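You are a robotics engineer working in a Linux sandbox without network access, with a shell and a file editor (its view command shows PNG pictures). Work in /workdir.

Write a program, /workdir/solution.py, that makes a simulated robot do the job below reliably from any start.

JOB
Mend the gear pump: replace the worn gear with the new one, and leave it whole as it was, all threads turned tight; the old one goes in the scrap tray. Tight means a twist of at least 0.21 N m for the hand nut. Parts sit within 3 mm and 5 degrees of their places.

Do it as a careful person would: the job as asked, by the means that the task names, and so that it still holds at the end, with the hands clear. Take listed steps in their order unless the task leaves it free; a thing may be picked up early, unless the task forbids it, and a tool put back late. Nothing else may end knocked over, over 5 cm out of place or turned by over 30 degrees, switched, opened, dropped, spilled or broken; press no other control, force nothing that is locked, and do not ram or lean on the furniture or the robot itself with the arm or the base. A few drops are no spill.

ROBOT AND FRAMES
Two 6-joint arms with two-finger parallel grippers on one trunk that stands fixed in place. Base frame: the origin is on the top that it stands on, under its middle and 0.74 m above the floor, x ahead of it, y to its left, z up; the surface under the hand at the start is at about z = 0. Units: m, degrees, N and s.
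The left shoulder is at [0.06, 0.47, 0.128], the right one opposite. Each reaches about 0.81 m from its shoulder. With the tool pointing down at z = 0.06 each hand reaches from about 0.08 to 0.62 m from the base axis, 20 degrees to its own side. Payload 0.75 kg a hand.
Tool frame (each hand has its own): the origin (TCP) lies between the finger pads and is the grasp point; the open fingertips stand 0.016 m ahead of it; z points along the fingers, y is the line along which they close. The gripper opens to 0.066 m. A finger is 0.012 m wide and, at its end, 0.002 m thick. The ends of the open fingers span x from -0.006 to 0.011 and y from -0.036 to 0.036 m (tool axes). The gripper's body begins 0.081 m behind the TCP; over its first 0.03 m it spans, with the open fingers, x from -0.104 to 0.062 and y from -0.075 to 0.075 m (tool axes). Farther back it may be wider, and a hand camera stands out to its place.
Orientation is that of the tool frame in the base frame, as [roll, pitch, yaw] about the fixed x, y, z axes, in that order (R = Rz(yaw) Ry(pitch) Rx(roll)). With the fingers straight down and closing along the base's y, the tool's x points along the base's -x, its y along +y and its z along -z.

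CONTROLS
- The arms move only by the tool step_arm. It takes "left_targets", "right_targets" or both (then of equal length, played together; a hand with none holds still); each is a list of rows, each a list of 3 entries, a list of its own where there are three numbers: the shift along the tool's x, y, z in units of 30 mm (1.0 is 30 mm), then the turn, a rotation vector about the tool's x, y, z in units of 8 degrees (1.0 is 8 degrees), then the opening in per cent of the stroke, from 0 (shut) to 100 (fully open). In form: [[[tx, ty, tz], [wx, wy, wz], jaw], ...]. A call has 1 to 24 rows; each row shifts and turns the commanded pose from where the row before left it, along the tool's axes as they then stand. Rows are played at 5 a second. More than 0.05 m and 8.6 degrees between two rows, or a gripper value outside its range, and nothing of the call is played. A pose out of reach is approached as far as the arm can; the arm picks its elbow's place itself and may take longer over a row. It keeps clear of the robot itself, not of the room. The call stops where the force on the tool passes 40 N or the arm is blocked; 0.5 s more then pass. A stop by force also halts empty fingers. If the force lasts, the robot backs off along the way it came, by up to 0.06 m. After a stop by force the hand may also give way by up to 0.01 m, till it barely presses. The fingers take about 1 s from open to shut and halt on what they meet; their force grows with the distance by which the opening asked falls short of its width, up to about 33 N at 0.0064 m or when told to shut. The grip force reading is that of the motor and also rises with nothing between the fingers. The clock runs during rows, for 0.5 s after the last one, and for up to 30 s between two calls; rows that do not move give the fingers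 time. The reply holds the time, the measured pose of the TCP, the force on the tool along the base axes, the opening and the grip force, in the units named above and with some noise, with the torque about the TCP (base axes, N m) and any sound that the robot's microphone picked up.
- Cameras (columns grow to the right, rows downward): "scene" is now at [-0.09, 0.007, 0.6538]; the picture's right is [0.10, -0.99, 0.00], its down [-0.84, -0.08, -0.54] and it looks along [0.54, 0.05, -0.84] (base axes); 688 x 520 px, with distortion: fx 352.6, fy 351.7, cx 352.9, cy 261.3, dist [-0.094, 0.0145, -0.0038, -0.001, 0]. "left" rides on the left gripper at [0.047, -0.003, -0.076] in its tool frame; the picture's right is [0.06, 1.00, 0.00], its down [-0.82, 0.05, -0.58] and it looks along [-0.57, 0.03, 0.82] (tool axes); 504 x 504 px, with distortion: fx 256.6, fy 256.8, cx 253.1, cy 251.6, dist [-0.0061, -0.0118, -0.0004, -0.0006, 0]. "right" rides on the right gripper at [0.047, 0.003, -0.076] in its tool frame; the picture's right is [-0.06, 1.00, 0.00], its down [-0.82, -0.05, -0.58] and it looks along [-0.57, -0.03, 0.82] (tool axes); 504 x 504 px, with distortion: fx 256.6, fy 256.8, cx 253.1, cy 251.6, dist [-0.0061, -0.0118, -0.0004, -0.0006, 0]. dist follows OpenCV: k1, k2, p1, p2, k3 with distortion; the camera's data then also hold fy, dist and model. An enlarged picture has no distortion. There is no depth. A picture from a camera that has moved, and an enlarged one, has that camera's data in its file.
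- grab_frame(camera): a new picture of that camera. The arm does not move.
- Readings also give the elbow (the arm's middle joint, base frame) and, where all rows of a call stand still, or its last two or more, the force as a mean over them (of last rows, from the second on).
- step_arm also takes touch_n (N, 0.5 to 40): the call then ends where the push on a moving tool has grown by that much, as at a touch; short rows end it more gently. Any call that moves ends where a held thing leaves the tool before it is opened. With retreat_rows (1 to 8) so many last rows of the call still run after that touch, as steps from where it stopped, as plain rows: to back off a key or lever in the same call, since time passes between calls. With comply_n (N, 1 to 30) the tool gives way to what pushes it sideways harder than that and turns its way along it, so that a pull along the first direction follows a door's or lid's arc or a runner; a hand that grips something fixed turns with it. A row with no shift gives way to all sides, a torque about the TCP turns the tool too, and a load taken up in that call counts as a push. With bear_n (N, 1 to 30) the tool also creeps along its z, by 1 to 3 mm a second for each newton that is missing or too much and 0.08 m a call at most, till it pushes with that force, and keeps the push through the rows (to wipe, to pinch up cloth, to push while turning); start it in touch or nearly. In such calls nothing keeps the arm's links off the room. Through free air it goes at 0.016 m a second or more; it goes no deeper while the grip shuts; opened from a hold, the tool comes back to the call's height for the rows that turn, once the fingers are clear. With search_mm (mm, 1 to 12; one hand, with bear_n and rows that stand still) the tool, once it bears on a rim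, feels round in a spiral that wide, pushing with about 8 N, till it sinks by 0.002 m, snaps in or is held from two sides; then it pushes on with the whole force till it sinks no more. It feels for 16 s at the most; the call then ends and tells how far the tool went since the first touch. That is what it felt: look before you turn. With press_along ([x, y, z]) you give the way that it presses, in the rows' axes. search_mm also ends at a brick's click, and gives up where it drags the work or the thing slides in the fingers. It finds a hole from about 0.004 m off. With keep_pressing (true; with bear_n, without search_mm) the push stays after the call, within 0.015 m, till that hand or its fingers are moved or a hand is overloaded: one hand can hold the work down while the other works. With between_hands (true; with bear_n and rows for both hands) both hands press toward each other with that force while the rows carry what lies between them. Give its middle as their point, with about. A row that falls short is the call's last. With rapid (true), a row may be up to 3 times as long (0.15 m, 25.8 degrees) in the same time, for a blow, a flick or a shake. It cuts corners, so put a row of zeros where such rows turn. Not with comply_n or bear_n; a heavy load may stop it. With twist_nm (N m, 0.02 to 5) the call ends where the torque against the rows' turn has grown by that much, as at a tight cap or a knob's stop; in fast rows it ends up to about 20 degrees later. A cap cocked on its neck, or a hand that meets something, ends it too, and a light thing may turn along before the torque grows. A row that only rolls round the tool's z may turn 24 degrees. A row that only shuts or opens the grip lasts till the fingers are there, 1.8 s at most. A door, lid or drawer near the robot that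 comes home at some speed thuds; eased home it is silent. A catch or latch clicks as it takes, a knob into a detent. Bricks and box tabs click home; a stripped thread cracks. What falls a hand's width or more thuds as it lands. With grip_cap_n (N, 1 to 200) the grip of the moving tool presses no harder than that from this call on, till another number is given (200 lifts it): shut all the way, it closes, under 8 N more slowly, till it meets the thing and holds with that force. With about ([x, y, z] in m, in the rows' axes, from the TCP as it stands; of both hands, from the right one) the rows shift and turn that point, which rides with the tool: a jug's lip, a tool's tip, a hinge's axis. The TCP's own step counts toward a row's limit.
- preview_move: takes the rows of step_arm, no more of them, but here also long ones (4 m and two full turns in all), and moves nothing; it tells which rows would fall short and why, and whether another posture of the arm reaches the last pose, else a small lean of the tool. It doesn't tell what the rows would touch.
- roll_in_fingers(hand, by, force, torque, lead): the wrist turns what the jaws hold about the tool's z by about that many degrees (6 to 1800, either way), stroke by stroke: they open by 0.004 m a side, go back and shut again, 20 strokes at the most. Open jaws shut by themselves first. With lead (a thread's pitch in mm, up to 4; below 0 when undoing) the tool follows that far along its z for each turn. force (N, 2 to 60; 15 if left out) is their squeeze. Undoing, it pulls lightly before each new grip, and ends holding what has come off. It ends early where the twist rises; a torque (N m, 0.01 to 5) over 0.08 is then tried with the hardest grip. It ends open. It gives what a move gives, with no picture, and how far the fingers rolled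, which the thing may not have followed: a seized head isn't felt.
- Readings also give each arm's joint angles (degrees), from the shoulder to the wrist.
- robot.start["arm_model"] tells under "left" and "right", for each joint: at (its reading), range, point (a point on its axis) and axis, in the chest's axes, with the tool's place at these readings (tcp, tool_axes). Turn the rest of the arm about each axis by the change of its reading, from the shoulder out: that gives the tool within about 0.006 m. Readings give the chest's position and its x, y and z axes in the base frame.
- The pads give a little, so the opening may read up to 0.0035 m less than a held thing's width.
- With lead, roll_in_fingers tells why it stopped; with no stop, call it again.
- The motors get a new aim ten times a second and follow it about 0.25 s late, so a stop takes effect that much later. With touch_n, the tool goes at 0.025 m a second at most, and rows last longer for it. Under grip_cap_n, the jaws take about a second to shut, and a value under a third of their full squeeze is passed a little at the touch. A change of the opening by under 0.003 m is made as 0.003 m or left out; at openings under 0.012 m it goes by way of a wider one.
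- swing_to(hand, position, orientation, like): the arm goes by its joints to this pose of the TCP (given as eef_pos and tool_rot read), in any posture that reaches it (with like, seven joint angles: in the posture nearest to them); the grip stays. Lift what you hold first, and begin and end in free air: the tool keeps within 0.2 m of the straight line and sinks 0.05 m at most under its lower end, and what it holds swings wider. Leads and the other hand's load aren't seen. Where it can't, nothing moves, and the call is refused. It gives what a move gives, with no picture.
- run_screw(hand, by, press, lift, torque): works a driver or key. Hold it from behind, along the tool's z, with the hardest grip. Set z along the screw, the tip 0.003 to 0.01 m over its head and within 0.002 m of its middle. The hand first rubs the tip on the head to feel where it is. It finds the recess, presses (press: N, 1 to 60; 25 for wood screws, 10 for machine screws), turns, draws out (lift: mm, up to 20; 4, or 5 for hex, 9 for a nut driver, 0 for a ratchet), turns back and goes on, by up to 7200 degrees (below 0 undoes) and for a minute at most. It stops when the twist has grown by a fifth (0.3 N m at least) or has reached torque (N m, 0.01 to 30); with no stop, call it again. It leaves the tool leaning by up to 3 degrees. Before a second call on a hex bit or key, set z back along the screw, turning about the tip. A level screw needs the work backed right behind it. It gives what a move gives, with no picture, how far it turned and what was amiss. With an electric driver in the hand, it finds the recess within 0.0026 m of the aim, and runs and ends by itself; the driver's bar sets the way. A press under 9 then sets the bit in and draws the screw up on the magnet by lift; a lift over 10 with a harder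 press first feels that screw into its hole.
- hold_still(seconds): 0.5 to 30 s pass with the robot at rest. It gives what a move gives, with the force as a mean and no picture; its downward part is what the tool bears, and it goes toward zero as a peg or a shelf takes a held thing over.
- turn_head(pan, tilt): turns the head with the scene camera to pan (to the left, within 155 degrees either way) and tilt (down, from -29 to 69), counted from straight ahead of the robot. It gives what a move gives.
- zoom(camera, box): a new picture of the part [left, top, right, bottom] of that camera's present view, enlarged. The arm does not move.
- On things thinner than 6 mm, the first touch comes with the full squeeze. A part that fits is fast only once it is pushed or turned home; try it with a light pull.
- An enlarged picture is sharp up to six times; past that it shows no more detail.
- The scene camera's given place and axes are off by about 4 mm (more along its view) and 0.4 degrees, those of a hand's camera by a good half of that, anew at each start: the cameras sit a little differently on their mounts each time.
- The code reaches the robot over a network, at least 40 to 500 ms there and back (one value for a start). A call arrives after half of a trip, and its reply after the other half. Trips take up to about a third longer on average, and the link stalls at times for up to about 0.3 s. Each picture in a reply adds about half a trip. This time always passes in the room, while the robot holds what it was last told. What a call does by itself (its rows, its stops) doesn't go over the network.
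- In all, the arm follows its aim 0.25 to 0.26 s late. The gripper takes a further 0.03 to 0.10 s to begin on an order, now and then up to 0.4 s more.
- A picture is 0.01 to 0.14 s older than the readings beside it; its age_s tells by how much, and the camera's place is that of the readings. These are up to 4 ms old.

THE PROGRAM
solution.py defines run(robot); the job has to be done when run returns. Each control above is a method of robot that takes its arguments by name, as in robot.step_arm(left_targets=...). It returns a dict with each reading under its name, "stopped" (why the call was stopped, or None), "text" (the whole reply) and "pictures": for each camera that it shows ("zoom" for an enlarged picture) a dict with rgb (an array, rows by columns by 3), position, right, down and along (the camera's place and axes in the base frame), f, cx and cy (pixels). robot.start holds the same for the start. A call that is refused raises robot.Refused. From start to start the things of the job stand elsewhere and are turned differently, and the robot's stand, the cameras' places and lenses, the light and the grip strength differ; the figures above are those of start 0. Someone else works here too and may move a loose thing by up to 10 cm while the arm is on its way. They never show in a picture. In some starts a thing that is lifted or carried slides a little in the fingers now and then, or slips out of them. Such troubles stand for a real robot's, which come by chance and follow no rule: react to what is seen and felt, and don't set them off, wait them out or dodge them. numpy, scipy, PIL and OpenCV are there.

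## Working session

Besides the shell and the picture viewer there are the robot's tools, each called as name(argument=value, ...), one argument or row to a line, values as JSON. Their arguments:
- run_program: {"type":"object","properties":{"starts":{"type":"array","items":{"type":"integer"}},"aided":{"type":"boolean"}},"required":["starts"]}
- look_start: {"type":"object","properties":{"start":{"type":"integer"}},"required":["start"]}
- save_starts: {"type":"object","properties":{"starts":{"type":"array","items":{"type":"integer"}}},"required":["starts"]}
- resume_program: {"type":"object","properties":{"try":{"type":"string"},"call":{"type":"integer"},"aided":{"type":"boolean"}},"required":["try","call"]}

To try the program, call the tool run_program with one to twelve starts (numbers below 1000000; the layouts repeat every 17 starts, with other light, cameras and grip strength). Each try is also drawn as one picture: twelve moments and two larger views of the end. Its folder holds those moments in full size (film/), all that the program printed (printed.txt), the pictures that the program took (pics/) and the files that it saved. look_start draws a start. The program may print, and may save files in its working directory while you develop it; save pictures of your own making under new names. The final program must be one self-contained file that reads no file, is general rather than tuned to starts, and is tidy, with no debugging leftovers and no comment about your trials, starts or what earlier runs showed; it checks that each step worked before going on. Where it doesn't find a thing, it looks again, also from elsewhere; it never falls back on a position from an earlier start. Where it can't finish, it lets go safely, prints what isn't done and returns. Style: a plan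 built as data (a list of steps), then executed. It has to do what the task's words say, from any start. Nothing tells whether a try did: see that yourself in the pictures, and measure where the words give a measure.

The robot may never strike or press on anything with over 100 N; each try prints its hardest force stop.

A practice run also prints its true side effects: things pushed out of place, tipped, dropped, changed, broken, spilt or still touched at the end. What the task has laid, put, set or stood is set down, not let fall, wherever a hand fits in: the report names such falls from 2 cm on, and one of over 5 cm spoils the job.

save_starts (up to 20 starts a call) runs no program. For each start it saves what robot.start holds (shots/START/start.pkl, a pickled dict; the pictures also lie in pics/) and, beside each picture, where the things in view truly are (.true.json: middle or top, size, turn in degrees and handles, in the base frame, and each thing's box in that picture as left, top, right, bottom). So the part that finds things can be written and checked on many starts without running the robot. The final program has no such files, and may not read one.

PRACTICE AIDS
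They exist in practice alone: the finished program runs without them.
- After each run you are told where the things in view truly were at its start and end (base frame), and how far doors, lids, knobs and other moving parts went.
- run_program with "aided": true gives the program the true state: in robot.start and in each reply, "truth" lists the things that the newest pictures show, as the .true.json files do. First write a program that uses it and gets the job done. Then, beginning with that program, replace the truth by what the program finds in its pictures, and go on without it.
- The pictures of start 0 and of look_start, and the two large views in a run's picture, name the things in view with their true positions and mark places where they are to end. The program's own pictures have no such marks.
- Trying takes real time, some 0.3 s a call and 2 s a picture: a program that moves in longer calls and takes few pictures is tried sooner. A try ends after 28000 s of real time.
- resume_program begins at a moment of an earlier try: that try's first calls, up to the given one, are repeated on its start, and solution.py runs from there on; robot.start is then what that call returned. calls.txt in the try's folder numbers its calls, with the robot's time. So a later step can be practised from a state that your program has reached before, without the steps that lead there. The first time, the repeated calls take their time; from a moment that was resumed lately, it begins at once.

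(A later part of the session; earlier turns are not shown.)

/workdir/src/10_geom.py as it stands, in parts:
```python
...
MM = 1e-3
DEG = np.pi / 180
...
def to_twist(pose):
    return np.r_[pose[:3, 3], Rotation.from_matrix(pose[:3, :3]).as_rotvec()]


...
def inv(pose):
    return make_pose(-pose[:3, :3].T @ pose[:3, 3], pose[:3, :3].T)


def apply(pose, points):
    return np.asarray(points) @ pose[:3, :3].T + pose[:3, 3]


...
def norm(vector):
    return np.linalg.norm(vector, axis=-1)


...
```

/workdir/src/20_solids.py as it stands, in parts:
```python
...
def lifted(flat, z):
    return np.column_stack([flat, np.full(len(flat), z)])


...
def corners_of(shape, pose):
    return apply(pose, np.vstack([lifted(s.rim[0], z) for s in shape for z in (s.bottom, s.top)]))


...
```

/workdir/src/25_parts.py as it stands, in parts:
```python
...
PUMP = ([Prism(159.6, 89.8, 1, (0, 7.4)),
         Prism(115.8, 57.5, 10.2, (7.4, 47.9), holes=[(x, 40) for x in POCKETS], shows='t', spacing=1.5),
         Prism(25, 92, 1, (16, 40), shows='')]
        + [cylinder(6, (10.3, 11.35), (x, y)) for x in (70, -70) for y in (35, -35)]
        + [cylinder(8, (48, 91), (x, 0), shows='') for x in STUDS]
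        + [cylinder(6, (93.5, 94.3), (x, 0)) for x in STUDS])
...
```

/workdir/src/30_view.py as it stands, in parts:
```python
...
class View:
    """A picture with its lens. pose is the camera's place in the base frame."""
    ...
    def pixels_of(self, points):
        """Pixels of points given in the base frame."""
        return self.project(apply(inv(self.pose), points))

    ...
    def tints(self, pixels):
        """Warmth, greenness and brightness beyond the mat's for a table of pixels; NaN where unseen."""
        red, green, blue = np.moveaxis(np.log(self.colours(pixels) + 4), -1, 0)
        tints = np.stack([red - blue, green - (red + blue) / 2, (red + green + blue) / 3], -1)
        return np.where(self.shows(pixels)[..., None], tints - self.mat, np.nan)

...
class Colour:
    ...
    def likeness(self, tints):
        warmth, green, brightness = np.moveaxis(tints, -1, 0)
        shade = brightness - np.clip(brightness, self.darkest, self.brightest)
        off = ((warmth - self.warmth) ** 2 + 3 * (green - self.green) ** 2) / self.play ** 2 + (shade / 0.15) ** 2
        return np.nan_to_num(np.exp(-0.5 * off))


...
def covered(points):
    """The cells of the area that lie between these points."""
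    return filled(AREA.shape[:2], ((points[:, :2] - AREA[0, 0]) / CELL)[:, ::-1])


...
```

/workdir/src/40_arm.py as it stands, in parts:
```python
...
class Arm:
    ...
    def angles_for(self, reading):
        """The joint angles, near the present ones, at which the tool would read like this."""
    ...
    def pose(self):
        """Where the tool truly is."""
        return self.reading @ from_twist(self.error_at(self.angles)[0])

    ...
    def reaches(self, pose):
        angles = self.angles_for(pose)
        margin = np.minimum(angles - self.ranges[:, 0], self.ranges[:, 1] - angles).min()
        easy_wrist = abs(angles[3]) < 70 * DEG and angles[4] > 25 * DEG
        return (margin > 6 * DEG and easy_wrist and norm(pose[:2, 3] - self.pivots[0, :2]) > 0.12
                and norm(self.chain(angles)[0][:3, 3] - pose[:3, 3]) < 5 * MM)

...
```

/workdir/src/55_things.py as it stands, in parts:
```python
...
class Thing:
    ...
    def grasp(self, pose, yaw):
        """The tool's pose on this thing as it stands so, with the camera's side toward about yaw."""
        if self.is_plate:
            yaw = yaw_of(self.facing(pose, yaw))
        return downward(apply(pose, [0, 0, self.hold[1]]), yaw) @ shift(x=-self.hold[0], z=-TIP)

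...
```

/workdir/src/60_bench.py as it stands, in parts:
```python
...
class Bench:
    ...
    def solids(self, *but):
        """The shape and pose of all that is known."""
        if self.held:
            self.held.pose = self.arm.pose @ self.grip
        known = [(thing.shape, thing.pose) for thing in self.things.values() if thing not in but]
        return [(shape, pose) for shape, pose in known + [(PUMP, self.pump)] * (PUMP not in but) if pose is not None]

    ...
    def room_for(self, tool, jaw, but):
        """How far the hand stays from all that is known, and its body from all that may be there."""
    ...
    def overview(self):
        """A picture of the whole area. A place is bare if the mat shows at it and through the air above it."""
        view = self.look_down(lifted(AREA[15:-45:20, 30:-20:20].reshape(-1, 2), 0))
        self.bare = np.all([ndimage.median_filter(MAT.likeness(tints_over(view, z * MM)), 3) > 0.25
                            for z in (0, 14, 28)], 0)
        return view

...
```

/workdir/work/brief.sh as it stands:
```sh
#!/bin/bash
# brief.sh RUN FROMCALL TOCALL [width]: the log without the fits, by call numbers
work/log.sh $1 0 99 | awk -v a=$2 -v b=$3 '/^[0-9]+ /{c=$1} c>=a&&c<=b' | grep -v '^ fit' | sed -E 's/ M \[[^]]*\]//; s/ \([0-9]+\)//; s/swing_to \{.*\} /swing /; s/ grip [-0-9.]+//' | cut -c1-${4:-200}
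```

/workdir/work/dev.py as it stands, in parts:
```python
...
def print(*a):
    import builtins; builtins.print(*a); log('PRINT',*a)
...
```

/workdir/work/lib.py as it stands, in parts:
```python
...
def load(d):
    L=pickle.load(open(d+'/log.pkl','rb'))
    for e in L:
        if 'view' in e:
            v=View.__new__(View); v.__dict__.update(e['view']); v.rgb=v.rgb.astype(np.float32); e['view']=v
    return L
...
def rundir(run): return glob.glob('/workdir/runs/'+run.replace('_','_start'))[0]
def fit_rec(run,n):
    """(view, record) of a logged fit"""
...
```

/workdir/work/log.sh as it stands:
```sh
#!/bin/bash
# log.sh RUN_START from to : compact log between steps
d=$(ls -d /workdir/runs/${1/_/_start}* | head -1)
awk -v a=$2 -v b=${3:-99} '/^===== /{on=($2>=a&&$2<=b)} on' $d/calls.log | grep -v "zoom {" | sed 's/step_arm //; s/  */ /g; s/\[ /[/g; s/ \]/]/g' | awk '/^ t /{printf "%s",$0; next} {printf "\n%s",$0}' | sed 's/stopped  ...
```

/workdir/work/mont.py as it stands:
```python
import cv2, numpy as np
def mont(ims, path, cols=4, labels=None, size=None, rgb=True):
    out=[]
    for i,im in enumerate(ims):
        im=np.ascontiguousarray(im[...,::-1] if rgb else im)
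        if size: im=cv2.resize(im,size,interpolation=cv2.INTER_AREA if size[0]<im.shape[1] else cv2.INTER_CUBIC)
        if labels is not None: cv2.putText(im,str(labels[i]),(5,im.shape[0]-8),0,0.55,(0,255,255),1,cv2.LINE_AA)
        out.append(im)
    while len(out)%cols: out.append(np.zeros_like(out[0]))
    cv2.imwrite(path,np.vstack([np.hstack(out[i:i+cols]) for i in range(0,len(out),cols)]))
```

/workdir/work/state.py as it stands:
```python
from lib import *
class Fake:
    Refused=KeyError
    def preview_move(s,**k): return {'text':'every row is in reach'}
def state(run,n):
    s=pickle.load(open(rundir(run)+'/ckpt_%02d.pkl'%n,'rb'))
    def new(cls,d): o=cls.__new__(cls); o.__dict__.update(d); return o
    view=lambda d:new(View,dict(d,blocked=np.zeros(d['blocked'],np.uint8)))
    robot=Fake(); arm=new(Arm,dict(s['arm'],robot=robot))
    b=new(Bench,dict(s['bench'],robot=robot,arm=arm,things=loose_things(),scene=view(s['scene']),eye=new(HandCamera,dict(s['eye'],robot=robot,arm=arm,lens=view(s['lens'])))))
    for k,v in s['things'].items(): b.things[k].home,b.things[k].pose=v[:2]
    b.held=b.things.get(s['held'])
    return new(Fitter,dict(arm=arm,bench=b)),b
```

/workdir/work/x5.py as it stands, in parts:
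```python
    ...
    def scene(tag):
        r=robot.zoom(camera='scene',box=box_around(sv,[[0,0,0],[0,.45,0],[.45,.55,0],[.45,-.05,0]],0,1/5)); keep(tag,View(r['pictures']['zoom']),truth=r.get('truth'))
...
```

View /workdir/work/a.png

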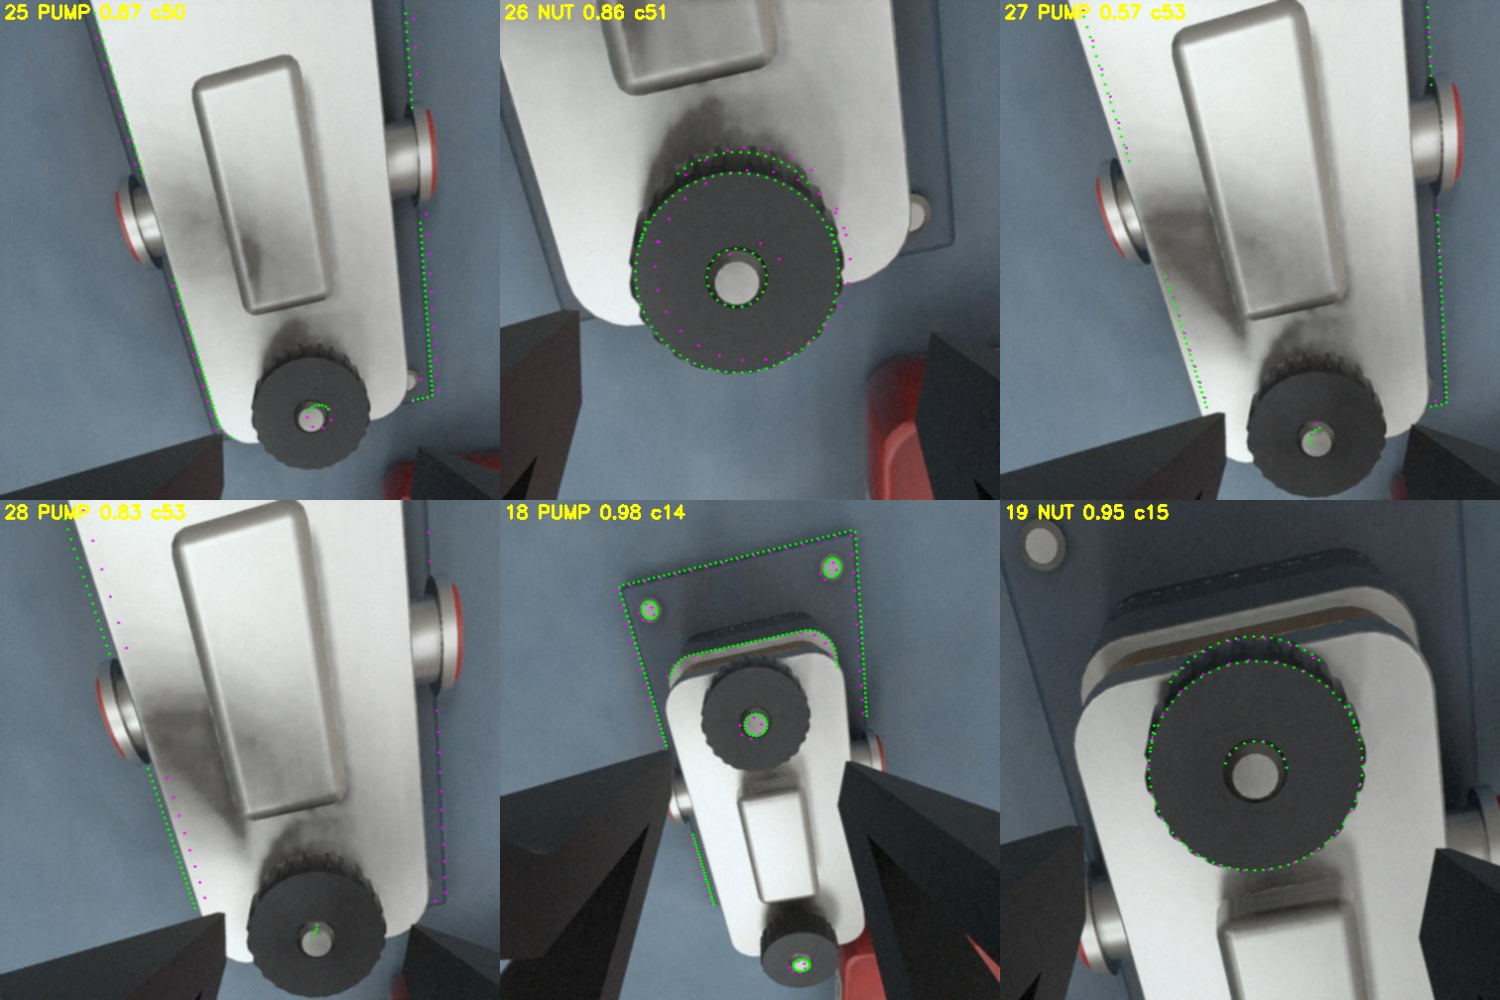

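```bash
cd /workdir && cat > work/t41.py <<'E'
from lib import *
import re
rows=[]
for d in sorted(glob.glob('runs/%s_start*'%sys.argv[1])):
    step=0; info={}
    for l in open(d+'/calls.log'):
        if l.startswith('====='): step=int(l.split()[1])
        m=re.match(r'\s+fit (\d+) PUMP sup (\S+) n (\d+)',l)
        if m: info[int(m[1])]=(step,float(m[2]),int(m[3]))
    for f in pickle.load(open(d+'/fits.pkl','rb')):
        if f['n'] in info:
            t=to_twist(inv(f['guess'])@f['pose']); m=np.sqrt(t@np.linalg.solve(f['doubt'],t))
            rows.append((d[-2:],f['n'],*info[f['n']],norm(t[:3])/MM,t[2]/MM,m))
for s in range(16):
    r=[x for x in rows if x[2]==s]
    if r: a=np.array([x[3:] for x in r]); print(s,len(r),'sup min %.2f med %.2f n min %d med %d off med %.1f max %.1f mah max %.1f'%(a[:,0].min(),np.median(a[:,0]),a[:,1].min(),np.median(a[:,1]),np.median(a[:,2]),a[:,2].max(),a[:,4].max()))
for x in rows:
    if x[5]>3.5 or x[3]<.75 or x[7]>4: print('%s fit %d step %d sup %.2f n %d off %.1f z %.1f mah %.1f'%x)
E
work/py work/t41.py 024
```

```text
1 16 sup min 0.80 med 0.95 n min 167 med 199 off med 0.7 max 1.9 mah max 1.0
2 21 sup min 0.57 med 1.00 n min 40 med 83 off med 1.7 max 9.8 mah max 5.7
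3 15 sup min 0.65 med 0.99 n min 66 med 172 off med 0.6 max 5.6 mah max 3.5
4 16 sup min 0.87 med 0.99 n min 130 med 192 off med 0.3 max 0.4 mah max 0.7
5 16 sup min 0.96 med 0.97 n min 257 med 342 off med 0.3 max 0.5 mah max 0.8
6 12 sup min 0.97 med 0.98 n min 456 med 467 off med 0.2 max 0.4 mah max 0.7
7 12 sup min 0.90 med 0.98 n min 177 med 248 off med 0.4 max 1.0 mah max 1.6
8 15 sup min 0.93 med 0.98 n min 201 med 276 off med 0.3 max 0.6 mah max 0.8
9 16 sup min 0.65 med 0.98 n min 11 med 54 off med 0.3 max 1.3 mah max 1.9
10 19 sup min 0.00 med 0.98 n min 0 med 39 off med 0.2 max 1.6 mah max 1.7
11 17 sup min 0.35 med 0.95 n min 7 med 43 off med 0.4 max 1.2 mah max 1.1
12 25 sup min 0.80 med 0.94 n min 155 med 202 off med 0.4 max 0.8 mah max 1.9
13 27 sup min 0.88 med 1.00 n min 29 med 82 off med 0.5 max 3.9 mah max 3.8
14 15 sup min 0.87 med 0.98 n min 79 med 197 off med 0.4 max 2.1 mah max 1.1
25 fit 25 step 3 sup 0.65 n 151 off 4.7 z -4.5 mah 3.5
25 fit 26 step 3 sup 0.74 n 172 off 5.6 z -5.4 mah 2.1
26 fit 86 step 10 sup 0.57 n 12 off 1.4 z 1.3 mah 1.7
26 fit 98 step 11 sup 0.67 n 12 off 0.9 z -0.2 mah 1.1
26 fit 99 step 11 sup 0.72 n 13 off 0.8 z -0.4 mah 0.7
28 fit 19 step 2 sup 0.99 n 122 off 3.7 z 0.2 mah 2.1
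29 fit 90 step 10 sup 0.33 n 5 off 1.1 z -0.0 mah 0.7
29 fit 91 step 10 sup 0.40 n 6 off 1.1 z 0.4 mah 0.4
29 fit 102 step 11 sup 0.35 n 7 off 1.0 z 0.0 mah 0.9
29 fit 103 step 11 sup 0.35 n 7 off 1.2 z 0.8 mah 0.5
29 fit 129 step 13 sup 0.95 n 84 off 3.9 z -3.6 mah 3.8
31 fit 78 step 9 sup 0.69 n 11 off 1.2 z 0.8 mah 1.9
31 fit 79 step 9 sup 0.65 n 11 off 1.3 z 1.0 mah 1.0
31 fit 95 step 10 sup 0.00 n 0 off 0.0 z 0.0 mah 0.0
31 fit 96 step 10 sup 0.00 n 0 off 0.0 z 0.0 mah 0.0
31 fit 97 step 10 sup 0.00 n 0 off 0.0 z 0.0 mah 0.0
31 fit 98 step 10 sup 0.00 n 0 off 0.0 z 0.0 mah 0.0
32 fit 25 step 2 sup 0.87 n 111 off 9.8 z -9.3 mah 5.7
32 fit 27 step 2 sup 0.57 n 52 off 1.7 z 1.1 mah 1.4
32 fit 28 step 2 sup 0.83 n 40 off 7.2 z -3.0 mah 2.0
32 fit 33 step 2 sup 0.91 n 83 off 3.7 z -3.1 mah 3.6
```

```bash
cd /workdir && work/py - <<'E'
from state import *
f,b=state('024_29',12)
print(b.arm.ranges/DEG)
for n in ('left nut','right nut'):
    for yaw in (90,-90,-105):
        t=b.things[n].grasp(b.pump@b.things[n].home,yaw*DEG); print(n,yaw,b.arm.angles_for(t)/DEG,b.arm.reaches(t),b.room_for(t,b.things[n].jaw,b.things[n])/MM)
E
work/brief.sh 024_27 378 415 170 | grep -v "TRUE" | cut -c1-170 | head -70
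```

```text
[[-175.  175.]
 [-104.   70.]
 [   2.  178.]
 [-175.  175.]
 [-105.  126.]
 [-175.  175.]]
left nut 90 [ 52.97 -15.43 132.2    0.02  63.45 -37.  ] True 8.29167809241576
left nut -90 [ 52.92 -15.46 132.23   0.08  63.38 142.93] True 8.329612386238908
left nut -105 [ 52.92 -15.45 132.22   0.09  63.38 127.92] True 8.306375185538998
right nut 90 [ 62.75  -1.03 116.98   0.06  64.26 -27.24] True 8.728234155549096
right nut -90 [ 62.71  -1.06 117.02   0.11  64.17 152.71] True 8.766168449372245
right nut -105 [ 62.71  -1.06 117.02   0.12  64.18 137.7 ] True 8.742931248672349
378 hold_still {'seconds': 0.5} t 695.9 F [2.4 -0.4 -6.8] open 35.2 q5 -45.8 tip [44.64 -1.61 128.56] yaw 5.6 tilt [-0.34 -0.44]
PRINT checkpoint 13 at call 378
===== 13 screw on the right nut
 > take
 > locate
 > travel
379 rows 12 d [-160.67 -82.69 67.67] w [0.34 -1.64 21.43] jaw 35.4 t 699.3 F [1.6 -1.3 6.] open 35.2 q5 -34.6 tip [-104.62 84.98 63.64] yaw -14.6 tilt [-0.87 -0.1]
 recognise right nut True sup 0.94 tilt 1 centre [-101.25 85.96 10.88]
 > reach_round
381 rows 3 d [0.41 -3.52 33.83] w [0.67 0.86 0.46] jaw 35.4 t 701.6 F [1. -3. 6.2] open 35.2 q5 -34.6 tip [-104.11 85.49 29.16] yaw -14.8 tilt [0.04 0.18]
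 recognise right nut True sup 0.85 tilt 0 centre [-101.38 86.27 11.18]
383 rows 1 d [1.1 0.6 -10.87] w [-0.76 -0.86 -0.17] jaw 35.4 t 703.6 F [5.4 -12.5 -3.8] open 35.2 q5 -34.5 tip [-101.4 85.8 29.98] yaw -14.7 tilt [0.45 0.19]
384 {'touch_n': 25} rows 5 d [-0.89 -3.43 31.17] w [1.08 0.87 0.6] jaw 35.4 t 705.8 F [3. -3.1 6.5] open 35.2 q5 -34.4 tip [-101.23 86.9 8.83] yaw -14.8 tilt [0.44 0.14]
385 rows 2 d [-1.03 3.98 -11.5] w [-1.03 -1.45 -0.33] jaw 35.4 t 707.0 F [3.7 -14.1 -2.9] open 35.2 q5 -34.7 tip [-100.77 86.78 10.35] yaw -14.8 tilt [0.14 0.2]
386 rows 1 d [-4.64 2.7 -3.42] w [-0.67 -0.49 -0.03] jaw 35.4 t 708.1 F [0. 1.4 -9.3] open 35.2 q5 -34.1 tip [-101.62 85.53 11.07] yaw -14.8 tilt [0.13 -0.29]
 > close_on
387 rows 3 d [2.63 -2.28 7.] w [0.67 0.99 -0.03] jaw 0.0 t 709.8 F [-4.3 5.8 -0.3] open 28.0 q5 -34.4 tip [-102.18 85.98 11.6] yaw -14.9 tilt [0.07 -0.08]
 > lift
388 rows 4 d [-3.25 4.69 -29.17] w [-0.77 -1.07 -0.21] jaw 0.0 t 711.5 F [0.5 1.4 -9.8] open 28.0 q5 -34.6 tip [-103.46 85.8 32.55] yaw -14.9 tilt [-0.23 -0.05]
 > measure_grip
 recognise right nut True sup 0.85 tilt 1 centre [-103.48 85.55 33.2]
 > seat_for
 > travel
390 rows 11 d [79.48 78.26 -70.91] w [0.49 2.42 -16.32] jaw 0.0 t 715.5 F [4.2 -7.6 3.8] open 28.0 q5 -37.5 tip [-49.18 -0.4 116.48] yaw 0.4 tilt [-0.14 -0.3]
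 > measure_grip
 recognise right nut True sup 0.95 tilt 0 centre [-48.26 -0.06 116.13]
 > seat_for
393 rows 2 d [1.62 -1.22 15.59] w [1.09 0.88 -0.74] jaw 0.0 t 718.2 F [0.4 -2.3 5.8] open 28.0 q5 -37.4 tip [-47.13 -0.86 108.13] yaw 0.9 tilt [0.14 0.16]
394 rows 2 d [-1.17 -1.53 -6.85] w [-1.3 -1.45 0.49] jaw 0.0 t 719.6 F [8.7 -10. 1.8] open 28.0 q5 -36.9 tip [-47.33 -0.1 105.25] yaw 1.0 tilt [0.1 -0.23]
 > measure_grip
 recognise right nut True sup 0.95 tilt 0 centre [-45.9 0.47 104.9]
397 rows 1 d [-0.49 2.18 -1.26] w [-0.19 -0.51 -0.5] jaw 0.0 t 722.2 F [7.3 -11.8 2.2] open 28.0 q5 -36.9 tip [-47.84 0.34 106.14] yaw 1.1 tilt [-0.44 -0.49]
398 rows 1 d [-1.16 1.04 7.23] w [1.16 1.32 0.12] jaw 0.0 t 723.3 F [-8.1 10.4 -2.3] open 28.0 q5 -37.0 tip [-46.94 0.61 105.28] yaw 1.1 tilt [-0.05 -0.18]
399 rows 1 d [0.64 -0.16 -4.07] w [-0.64 -0.88 -0.04] jaw 0.0 t 724.4 F [-0.1 -1.9 -0.7] open 28.0 q5 -37.1 tip [-46.84 0.31 105.08] yaw 1.0 tilt [-0.06 -0.18]
 > lower_to
400 {'touch_n': 22} rows 4 d [1.64 -3.67 18.01] w [0.99 1.22 0.19] jaw 0.0 t 726.3 F [4.9 -2.3 7.6] open 28.0 q5 -37.0 tip [-46.04 -0.49 94.02] yaw 1.1 tilt [0.17 -0.19]
 > measure_grip
 recognise right nut True sup 0.93 tilt 0 centre [-45.01 -0.12 93.86]
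 > lower_to
402 {'touch_n': 22} rows 3 d [-0.43 -0.78 5.93] w [0.23 -0.15 -1.43] jaw 0.0 t 728.6 F [1.6 -1.5 23.2] open 28.0 q5 -36.0 tip [-46.18 -0.54 93.95] yaw 2.3 tilt [0.03 -0.1
 > measure_grip
 recognise right nut True sup 0.97 tilt 0 centre [-45.46 -0.26 93.48]
 > let_go
404 rows 3 d [-1.24 2.88 -11.56] w [-0.88 -0.64 0.38] jaw 35.4 t 731.1 F [0.6 1. -2.3] open 35.2 q5 -36.0 tip [-46.43 -0.37 93.29] yaw 2.4 tilt [-0.15 -0.16]
405 rows 4 d [-0.17 4.74 -40.65] w [-0.92 -1. -0.89] jaw 35.4 t 732.8 F [0.6 0.8 -8.3] open 35.2 q5 -35.8 tip [-47.48 -0.45 125.96] yaw 2.6 tilt [-0.28 -0.13]
 recognise right nut True sup 0.92 tilt 1 centre [-45.16 -0.37 94.76]
PRINT screw on the right nut: a part is not down in its place
 > recover
 > let_go
408 rows 3 d [0.56 -2.49 7.85] w [0.92 0.81 0.11] jaw 41.2 t 736.0 F [1.5 -3.9 1.8] open 41.2 q5 -35.8 tip [-47.07 -0.67 128.24] yaw 2.4 tilt [-0.34 -0.34]
409 rows 1 d [0.1 0.71 -0.49] w [-0.26 0.06 0.] jaw 41.2 t 737.0 F [0.6 -1.6 -1.3] open 41.2 q5 -35.9 tip [-46.98 -0.75 128.13] yaw 2.3 tilt [-0.35 -0.34]
 > take
 > locate
 > travel
410 rows 7 d [2.56 0.5 -17.07] w [0.15 0.34 17.2] jaw 35.4 t 739.4 F [1.4 0.9 -7.7] open 35.2 q5 -52.8 tip [-45.4 0.51 136.7] yaw -14.5 tilt [0.86 0.6]
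 recognise right nut True sup 0.89 tilt 0 centre [-45.44 -0.18 92.78]
 > reach_round
413 rows 2 d [0.31 -2.67 38.54] w [0.98 0.75 0.57] jaw 35.4 t 742.2 F [0. -2.6 5.8] open 35.2 q5 -53.3 tip [-44.11 1.19 111.67] yaw -14.9 tilt [0.32 0.14]
 recognise right nut True sup 0.89 tilt 0 centre [-45.42 0.15 92.77]
```

```bash
cd /workdir && for s in 26 27 29 30 31; do for st in 12 13; do echo -n "$s $st: "; work/log.sh 024_$s $st $st | awk '/> lower_to/{on=1} /> reach_round/{if(on)exit} on' | grep -A2 "recognise" | awk '/recognise/{printf "%s ", $NF} /TRUE/{ if ($0 ~ /\[0\.0[789]/ && $0 !~ /0.075, 0.092/) printf "(%s) ", $(NF-1)}'; echo; done; done; work/log.sh 024_29 13 13 | grep -c "> regrip"; work/log.sh 024_29 13 13 | grep -v "fit\|TRUE" | sed -n '30,75p' | sed -E 's/ M \[[^]]*\]//; s/ \([0-9]+\)//; s/ grip [-0-9.]+//' | cut -c1-190
```

```text
26 12: 94.91] ([0.085,) 91.46] ([0.082,) 91.86] ([0.083,) 
26 13: 97.16] ([0.088,) 91.73] ([0.082,) 92.18] ([0.083,) 
27 12: 95.56] ([0.086,) 91.67] ([0.082,) 92.4] ([0.083,) 
27 13: 93.86] ([0.082,) 93.48] ([0.082,) 94.76] ([0.083,) 92.78] ([0.083,) 
29 12: 96.55] ([0.087,) 91.97] ([0.082,) 91.86] ([0.083,) 
29 13: 97.89] ([0.082,) 98.79] ([0.082,) 103.49] ([0.095,) 93.92] ([0.086,) 90.23] ([0.082,) 90.89] ([0.083,) 
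30 12: 94.4] ([0.085,) 91.5] ([0.082,) 92.37] ([0.082,) 
30 13: 95.37] ([0.086,) 91.96] ([0.082,) 92.47] ([0.083,) 
31 12: 95.76] ([0.087,) 91.41] ([0.082,) 92.31] ([0.083,) 
31 13: 95.78] ([0.086,) 91.54] ([0.082,) 92.17] ([0.083,) 
7
385 rows 1 d [0.07 0.04 1.09] w [0.1 0.34 0.07] jaw 0.0 t 674.3 F [2.2 -7.2 8.8] open 28.8 q5 -24.2 tip [-46.83 0.67 105.73] yaw 0.4 tilt [-0.52 0.09]
386 rows 1 d [0.24 0.19 0.17] w [-0.01 0.04 0.02] jaw 0.0 t 675.3 F [1.2 -7.3 7.7] open 28.8 q5 -24.2 tip [-46.84 0.68 105.71] yaw 0.4 tilt [-0.52 0.09]
387 rows 1 d [0.23 0.24 0.03] w [-0.02 0.04 0.02] jaw 0.0 t 676.3 F [1.3 -6.6 7.9] open 28.8 q5 -24.2 tip [-46.74 0.66 105.7] yaw 0.4 tilt [-0.52 0.09]
 > lower_to
388 {'touch_n': 22} rows 4 d [0.23 -0.68 13.78] w [0.18 0.37 0.2] jaw 0.0 t 677.9 F [0.3 -4.4 18.1] open 28.8 q5 -24.7 tip [-47.34 -0.01 97.73] yaw -0.0 tilt [-0.82 -0.05]
 > measure_grip
 recognise right nut False sup 0.39 tilt 0 centre [-48.22 -0.29 97.89]
 recognise right nut True sup 0.96 tilt 17 centre [-46.85 -0.38 98.79]
391 rows 4 d [3.7 -0.36 -24.02] w [0.89 -18.48 -0.53] jaw 0.0 t 681.1 F [6.3 -11.1 1.3] open 28.8 q5 -37.4 tip [-46.13 -0.41 107.45] yaw 0.4 tilt [-16.95 0.7]
392 rows 4 d [3.15 -1.36 11.64] w [0.82 1.19 0.02] jaw 0.0 t 682.8 F [1.5 -1.3 6.8] open 28.8 q5 -38.0 tip [-46.42 -0.45 103.26] yaw 0.4 tilt [-17.34 0.78]
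 > measure_grip
 recognise right nut True sup 0.98 tilt 0 centre [-45.4 1.79 103.49]
395 rows 1 d [-4.96 4.08 -5.68] w [-0.69 -0.21 -0.02] jaw 0.0 t 685.1 F [-3.7 7.6 -6.5] open 28.8 q5 -37.7 tip [-45.71 -0.33 103.48] yaw 0.1 tilt [-16.84 0.71]
396 rows 1 d [-2.89 -0.25 -1.65] w [-0.19 -0.77 -0.12] jaw 0.0 t 686.1 F [-3.5 8.2 -5.1] open 28.8 q5 -37.1 tip [-47.74 -0.4 105.11] yaw 0.5 tilt [-17.11 0.61]
397 rows 1 d [6.89 -1.99 3.4] w [0.54 0.84 0.04] jaw 0.0 t 687.3 F [2.8 -5.5 3.9] open 28.8 q5 -37.7 tip [-46.61 0.71 103.96] yaw 0.4 tilt [-17.13 0.92]
398 rows 1 d [-5.04 2.04 -1.39] w [-0.35 -0.27 0.07] jaw 0.0 t 688.3 F [-5.5 9.5 -4.6] open 28.8 q5 -37.7 tip [-47.61 -0.98 105.26] yaw 0.3 tilt [-17.22 0.65]
399 rows 1 d [4.17 -3.4 1.66] w [0.41 0.36 -0.21] jaw 0.0 t 689.3 F [2.3 -0.6 2.6] open 28.8 q5 -37.4 tip [-48.46 0.09 105.63] yaw 0.2 tilt [-17.21 0.59]
 > lower_to
400 {'touch_n': 22} rows 4 d [4.52 1.52 13.16] w [0.24 0.33 -0.09] jaw 0.0 t 690.9 F [-1.1 -2.4 6.6] open 28.5 q5 -38.1 tip [-47.05 1.47 93.84] yaw 0.7 tilt [-17.03 1.19]
 > measure_grip
 recognise right nut True sup 0.98 tilt 1 centre [-46.74 1.19 93.92]
 > lower_to
402 {'touch_n': 22} rows 3 d [1.09 -0.14 1.82] w [-0.24 -1.18 0.43] jaw 0.0 t 693.1 F [1.1 -6.5 11.1] open 28.5 q5 -39.4 tip [-46.7 2.02 89.75] yaw 0.1 tilt [-17.69 0.99]
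 > measure_grip
 recognise right nut True sup 0.99 tilt 0 centre [-46.07 1.8 90.23]
 > let_go
404 rows 3 d [-2.96 -1.78 -2.02] w [0.06 -0.22 0.31] jaw 35.4 t 695.5 F [2.4 -3.7 2.7] open 35.7 q5 -39.4 tip [-46.6 1.66 89.57] yaw 0.1 tilt [-17.78 0.97]
405 rows 4 d [-12.25 2.21 -38.57] w [-0.75 -0.67 -0.13] jaw 35.4 t 697.1 F [0.5 0.3 -7.8] open 35.7 q5 -37.3 tip [-45.14 2.19 121.16] yaw 0.1 tilt [-17.57 0.8]
 recognise right nut True sup 0.96 tilt 0 centre [-45.86 0.58 90.89]
 > reach_round
408 rows 4 d [-3.18 -0.11 20.87] w [1.66 18.92 15.54] jaw 35.4 t 700.0 F [-4.4 11.5 -4.2] open 35.7 q5 -39.8 tip [-45.74 0.98 109.83] yaw -15.2 tilt [0.07 0.22]
 recognise right nut True sup 0.86 tilt 0 centre [-45.48 -0.06 92.8]
411 rows 1 d [2.34 2.72 -10.75] w [-1.01 -1.08 -0.69] jaw 35.4 t 702.3 F [-1.3 0.9 -8.5] open 35.7 q5 -39.8 tip [-45.56 -0.76 111.05] yaw -15.1 tilt [0.26 0.18]
412 {'touch_n': 25} rows 5 d [0.65 -5.52 33.56] w [1.3 1.3 0.73] jaw 35.4 t 704.6 F [1.6 -2.7 6.5] open 35.7 q5 -39.7 tip [-44.23 0.74 90.97] yaw -15.2 tilt [0.49 0.13]
413 rows 2 d [-3.78 5.43 -14.27] w [-1.58 -1.97 -0.28] jaw 35.4 t 705.9 F [-0.5 0.2 -7.2] open 35.7 q5 -39.8 tip [-46.14 -0.14 92.02] yaw -15.2 tilt [0.06 0.03]
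414 rows 1 d [4.43 -4.06 2.46] w [0.71 0.96 0.05] jaw 35.4 t 706.9 F [5.8 -12.5 -2.2] open 35.7 q5 -40.1 tip [-46. -0.64 93.04] yaw -15.3 tilt [-0.15 0.08]
 > tighten
 > regrip
415 rows 12 d [-2.07 0.7 3.77] w [0.18 0.23 -205.02] jaw 35.4 t 710.2 F [-1.1 1.6 -1.2] open 35.7 q5 164.4 tip [-45.42 -1.77 93.53] yaw -170.9 tilt [-0.1 -0.21]
416 rows 1 d [-0.1 2.74 2.54] w [-0.51 -0.88 0.73] jaw 35.4 t 711.2 F [-3.1 8.4 -1.8] open 35.7 q5 164.6 tip [-46.06 0.72 93.8] yaw -170.8 tilt [-0.08 0.21]
 > turn_nut
417 rows 5 d [-0. -0.89 -1.15] w [0.12 0.74 2.4] jaw 0.0 t 713.3 F [3.9 -8.4 9.5] open 28.1 q5 162.4 tip [-45.5 -1.25 93.74] yaw -173.0 tilt [-0.01 -0.14]
 > turn_nut
418 {'twist_nm': 0.15} rows 14 d [0. 0. 0.] w [0. 0. 327.4] jaw 0.0 t 717.0 F [3.1 -1.6 -0.2] open 28.1 q5 -164.9 tip [-45.73 -0.43 91.92] yaw -140.2 tilt [0.06 0.04]
 > regrip
419 rows 17 d [0.61 -1.25 0.8] w [0.29 0.29 -330.33] jaw 35.4 t 721.4 F [4. -8.2 3.4] open 35.0 q5 164.5 tip [-45.6 -1.43 92.14] yaw -171.0 tilt [-0.08 -0.32]
```

```bash
cd /workdir && cat > work/t42.py <<'E'
from state import *
def overview_of(run,b,k=-1):
    d=rundir(run); js=[p for p in sorted(glob.glob(d+'/pics/*zoom.json')) if json.load(open(p))['position'][2]>.6]
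    j=json.load(open(js[k])); j['rgb']=cv2.imread(js[k][:-5]+'.png')[...,::-1]; j['f']=j.get('f',j.get('fx'))
    return View(j,b.scene.mat)
if __name__=='__main__':
  ims=[]
  for run,n in (('024_28',5),('024_25',8)):
    f,b=state(run,n); v=overview_of(run,b); b.look_down=lambda at:v; b.overview()
    im=np.dstack([b.bare*120+60]*3).astype(np.uint8); im[b.leaflet_gap<0]=(255,255,255)
    for k,(sh,p) in enumerate(b.solids()): im[covered(corners_of(sh,p))]//=np.array([3,1,1],np.uint8)
    ims+=[v.rgb.astype(np.uint8),im[::-1,::-1]]
  mont(ims,'work/a.png',2,None,(688,560))
E
work/py work/t42.py; work/brief.sh 024_25 186 209 170 | grep -v "^ >" | cut -c1-170
```

```text
186 hold_still {'seconds': 0.5} t 343.0 F [-0.5 -0.7 -7.9] open 25.6 q5 -34.7 tip [-177.67 88.64 135.57] yaw -15.3 tilt [1.34 0.18]
PRINT checkpoint 8 at call 186
===== 8 put in the new gear
187 rows 18 d [306.63 -63.11 60.48] w [-0.25 1.47 0.13] jaw 26.0 t 347.4 F [1.5 -1.7 5.7] open 25.6 q5 -87.7 tip [85.08 -102.89 98.74] yaw -15.6 tilt [-0.26 -0.87]
 recognise new gear True sup 0.99 tilt 0 centre [95.29 -110.33 25.01]
 TRUE new gear [95. -109. 25.] yaw -216.0 tilt 0 [0.0, 0.05]
189 rows 3 d [8.76 2.17 41.26] w [1.09 -0.03 0.03] jaw 26.0 t 349.6 F [2. -1.7 5.9] open 25.6 q5 -89.1 tip [91.81 -109.11 56.55] yaw -15.5 tilt [0.06 -0.03]
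 recognise new gear False sup 0.00 tilt 0 centre [95.29 -110.33 25.01]
 TRUE new gear [17. -107. 19.] yaw 90.0 tilt 88 [-0.007, 0.044]
PRINT put in the new gear: a part is no longer where it was
191 rows 3 d [-0.74 2.67 -6.87] w [-1.16 0.12 0.18] jaw 31.6 t 351.8 F [7.5 -0.9 1.8] open 31.7 q5 -89.0 tip [91.82 -109.31 55.24] yaw -15.4 tilt [0.06 -0.03]
192 rows 5 d [0.27 3.32 -65.96] w [-1. -0. -0.06] jaw 31.6 t 353.6 F [-0.8 0.1 -9.3] open 31.7 q5 -88.7 tip [91.57 -108.58 113.5] yaw -15.4 tilt [0.23 0.]
193 rows 7 d [-0.7 -4.88 31.4] w [0.98 0.08 44.79] jaw 26.0 t 355.9 F [1.7 -1. 6.1] open 25.6 q5 -134.2 tip [93.3 -110.23 97.4] yaw -60.2 tilt [-0.23 -0.79]
 recognise new gear False sup 0.00 tilt 0 centre [95.28 -110.32 25.]
 TRUE new gear [16. -106. 18.] yaw 87.0 tilt 90 [-0.007, 0.043]
196 rows 10 d [-79.06 10.56 -0.13] w [0.29 0.4 -45.06] jaw 26.0 t 359.9 F [2.7 -0.3 6.2] open 25.6 q5 -76.4 tip [9.9 -107.94 98.15] yaw -15.0 tilt [-0.55 -0.72]
 recognise new gear True sup 0.76 tilt 90 centre [17.49 -107.44 20.85]
 TRUE new gear [16. -106. 18.] yaw 87.0 tilt 90 [-0.007, 0.043]
198 rows 18 d [34.52 -5.5 0.68] w [-26.16 -39.26 -12.92] jaw 47.0 t 377.2 F [2.5 -0.2 5.4] open 46.7 q5 -126.4 tip [6.74 -107.91 84.54] yaw -4.2 tilt [-43.73 1.6]
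199 rows 3 d [28.63 -3.97 22.9] w [0.52 0.15 -1.07] jaw 47.0 t 378.6 F [3.5 0.5 5.4] open 46.7 q5 -132.2 tip [7.74 -106.35 46.72] yaw -2.7 tilt [-43.5 2.11]
 recognise new gear True sup 0.93 tilt 90 centre [17.69 -107.09 16.75]
 TRUE new gear [16. -106. 18.] yaw 87.0 tilt 90 [-0.007, 0.043]
201 {'touch_n': 25} rows 8 d [25.11 -1.25 21.22] w [-0.13 -0.1 -0.06] jaw 47.0 t 381.6 F [3.2 -0.2 6.7] open 46.7 q5 -139.0 tip [7.86 -106.18 15.31] yaw -2.8 tilt [-43.63
202 rows 3 d [-5.81 2.8 -2.97] w [-0.39 0.14 1.14] jaw 0.0 t 383.2 F [-2.3 0. -0.1] open 33.3 q5 -138.8 tip [7.25 -105.65 15.19] yaw -2.5 tilt [-43.62 2.13]
203 rows 4 d [-20.86 4.88 -16.99] w [-0.69 -0.01 0.85] jaw 0.0 t 384.8 F [-2.8 -0.5 -10.1] open 33.3 q5 -134.3 tip [7.56 -106.39 35.08] yaw -2.4 tilt [-43.44 1.96]
 recognise new gear False sup 0.97 tilt 90 centre [17.62 -107.14 37.08]
 TRUE new gear [16. -107. 38.] yaw 88.0 tilt 90 [0.014, 0.063]
 recognise new gear False sup 0.96 tilt 89 centre [17.47 -107.33 37.26]
 TRUE new gear [16. -107. 39.] yaw 88.0 tilt 90 [0.014, 0.063]
PRINT put in the new gear: there is no free place on the mat
207 rows 4 d [-15.25 1.92 -13.99] w [-0.36 0.4 -0.03] jaw 0.0 t 388.4 F [-2.3 -1. -9.8] open 33.3 q5 -130.0 tip [8.08 -109.17 55.11] yaw -2.5 tilt [-43.25 1.94]
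 recognise new gear True sup 0.98 tilt 89 centre [17.95 -110.02 56.83]
 TRUE new gear [17. -109. 58.] yaw 88.0 tilt 89 [0.033, 0.083]
PRINT put in the new gear: there is no free place on the mat
PRINT step 8 put in the new gear FAILED call 209 t 388.4 real 1050
LEADS [-0.23 -1.62 -0.7 -0.08 -0.18 -0.19 0.28 0.19 0.14 0.31 0.17 0.22]
```

View /workdir/work/a.png

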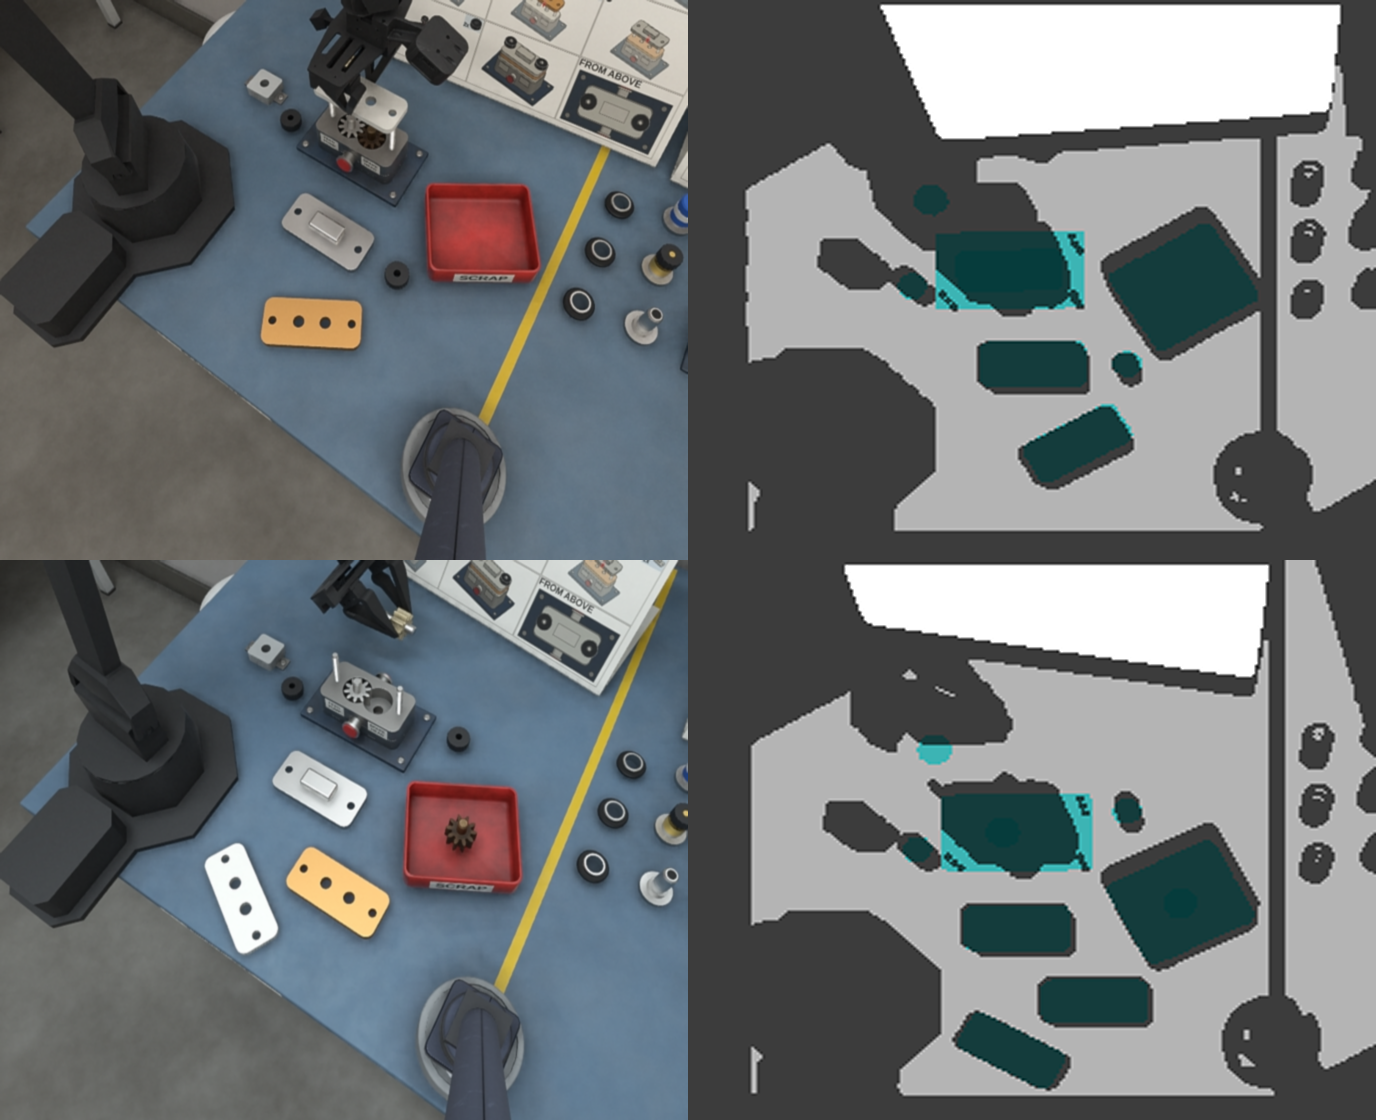

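```bash
cd /workdir && work/log.sh 024_25 8 8 | grep "fit " | tail -4 | cut -c1-60; cat > work/t43.py <<'E'
from state import *
f,b=state('024_25',8)
th=b.things['new gear']
F=pickle.load(open(rundir('024_25')+'/fits.pkl','rb'))
ims=[]
for n in [x['n'] for x in F[-5:]]:
    v,r=fit_rec('024_25',n); pose=v.pose@r['pose']; body=th.shape[0]
    face=lifted(body.rim[0]*.62,th.middle+(body.top-th.middle)*pose[2,2]); px=v.pixels_of(apply(pose,face)); t=v.tints(px[None])[0]
    ok=np.isfinite(t[:,0]); print(n,ok.sum(),np.percentile(t[ok],[20,50,80],axis=0).ravel(),np.percentile(th.colour.likeness(t[ok]),[50,70,90]))
    im=v.raw.astype(np.uint8).copy()
    for u in px: cv2.circle(im,tuple(int(x) for x in u),1,(0,255,0),-1)
    ims.append(im)
mont(ims,'work/a.png',5,None,(320,320))
E
work/py work/t43.py
```

```text
 fit 96 GEAR sup 0.93 n 224 [-7.28 -105.94 16.74] yaw 83.3 t
 fit 97 GEAR sup 0.97 n 216 [-7.35 -105.98 36.87] yaw -92.5 
 fit 98 GEAR sup 0.96 n 215 [-7.5 -106.16 37.04] yaw -92.5 t
 fit 99 GEAR sup 0.98 n 218 [-7.02 -108.85 56.47] yaw -92.4 
95 190 [ 0.61  0.04 -0.33  0.66  0.05 -0.02  0.72  0.06  0.2 ] [0.62 0.78 0.95]
96 190 [ 0.54  0.01 -0.54  0.6   0.04 -0.29  0.63  0.05 -0.02] [0.62 0.76 0.88]
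97 190 [ 0.24 -0.   -0.63  0.56  0.03 -0.54  0.59  0.04 -0.27] [0.11 0.2  0.49]
98 190 [ 0.24 -0.   -0.62  0.56  0.04 -0.53  0.59  0.04 -0.26] [0.13 0.23 0.58]
99 190 [ 0.25 -0.01 -0.54  0.56  0.03 -0.47  0.6   0.04 -0.22] [0.29 0.44 0.69]
```

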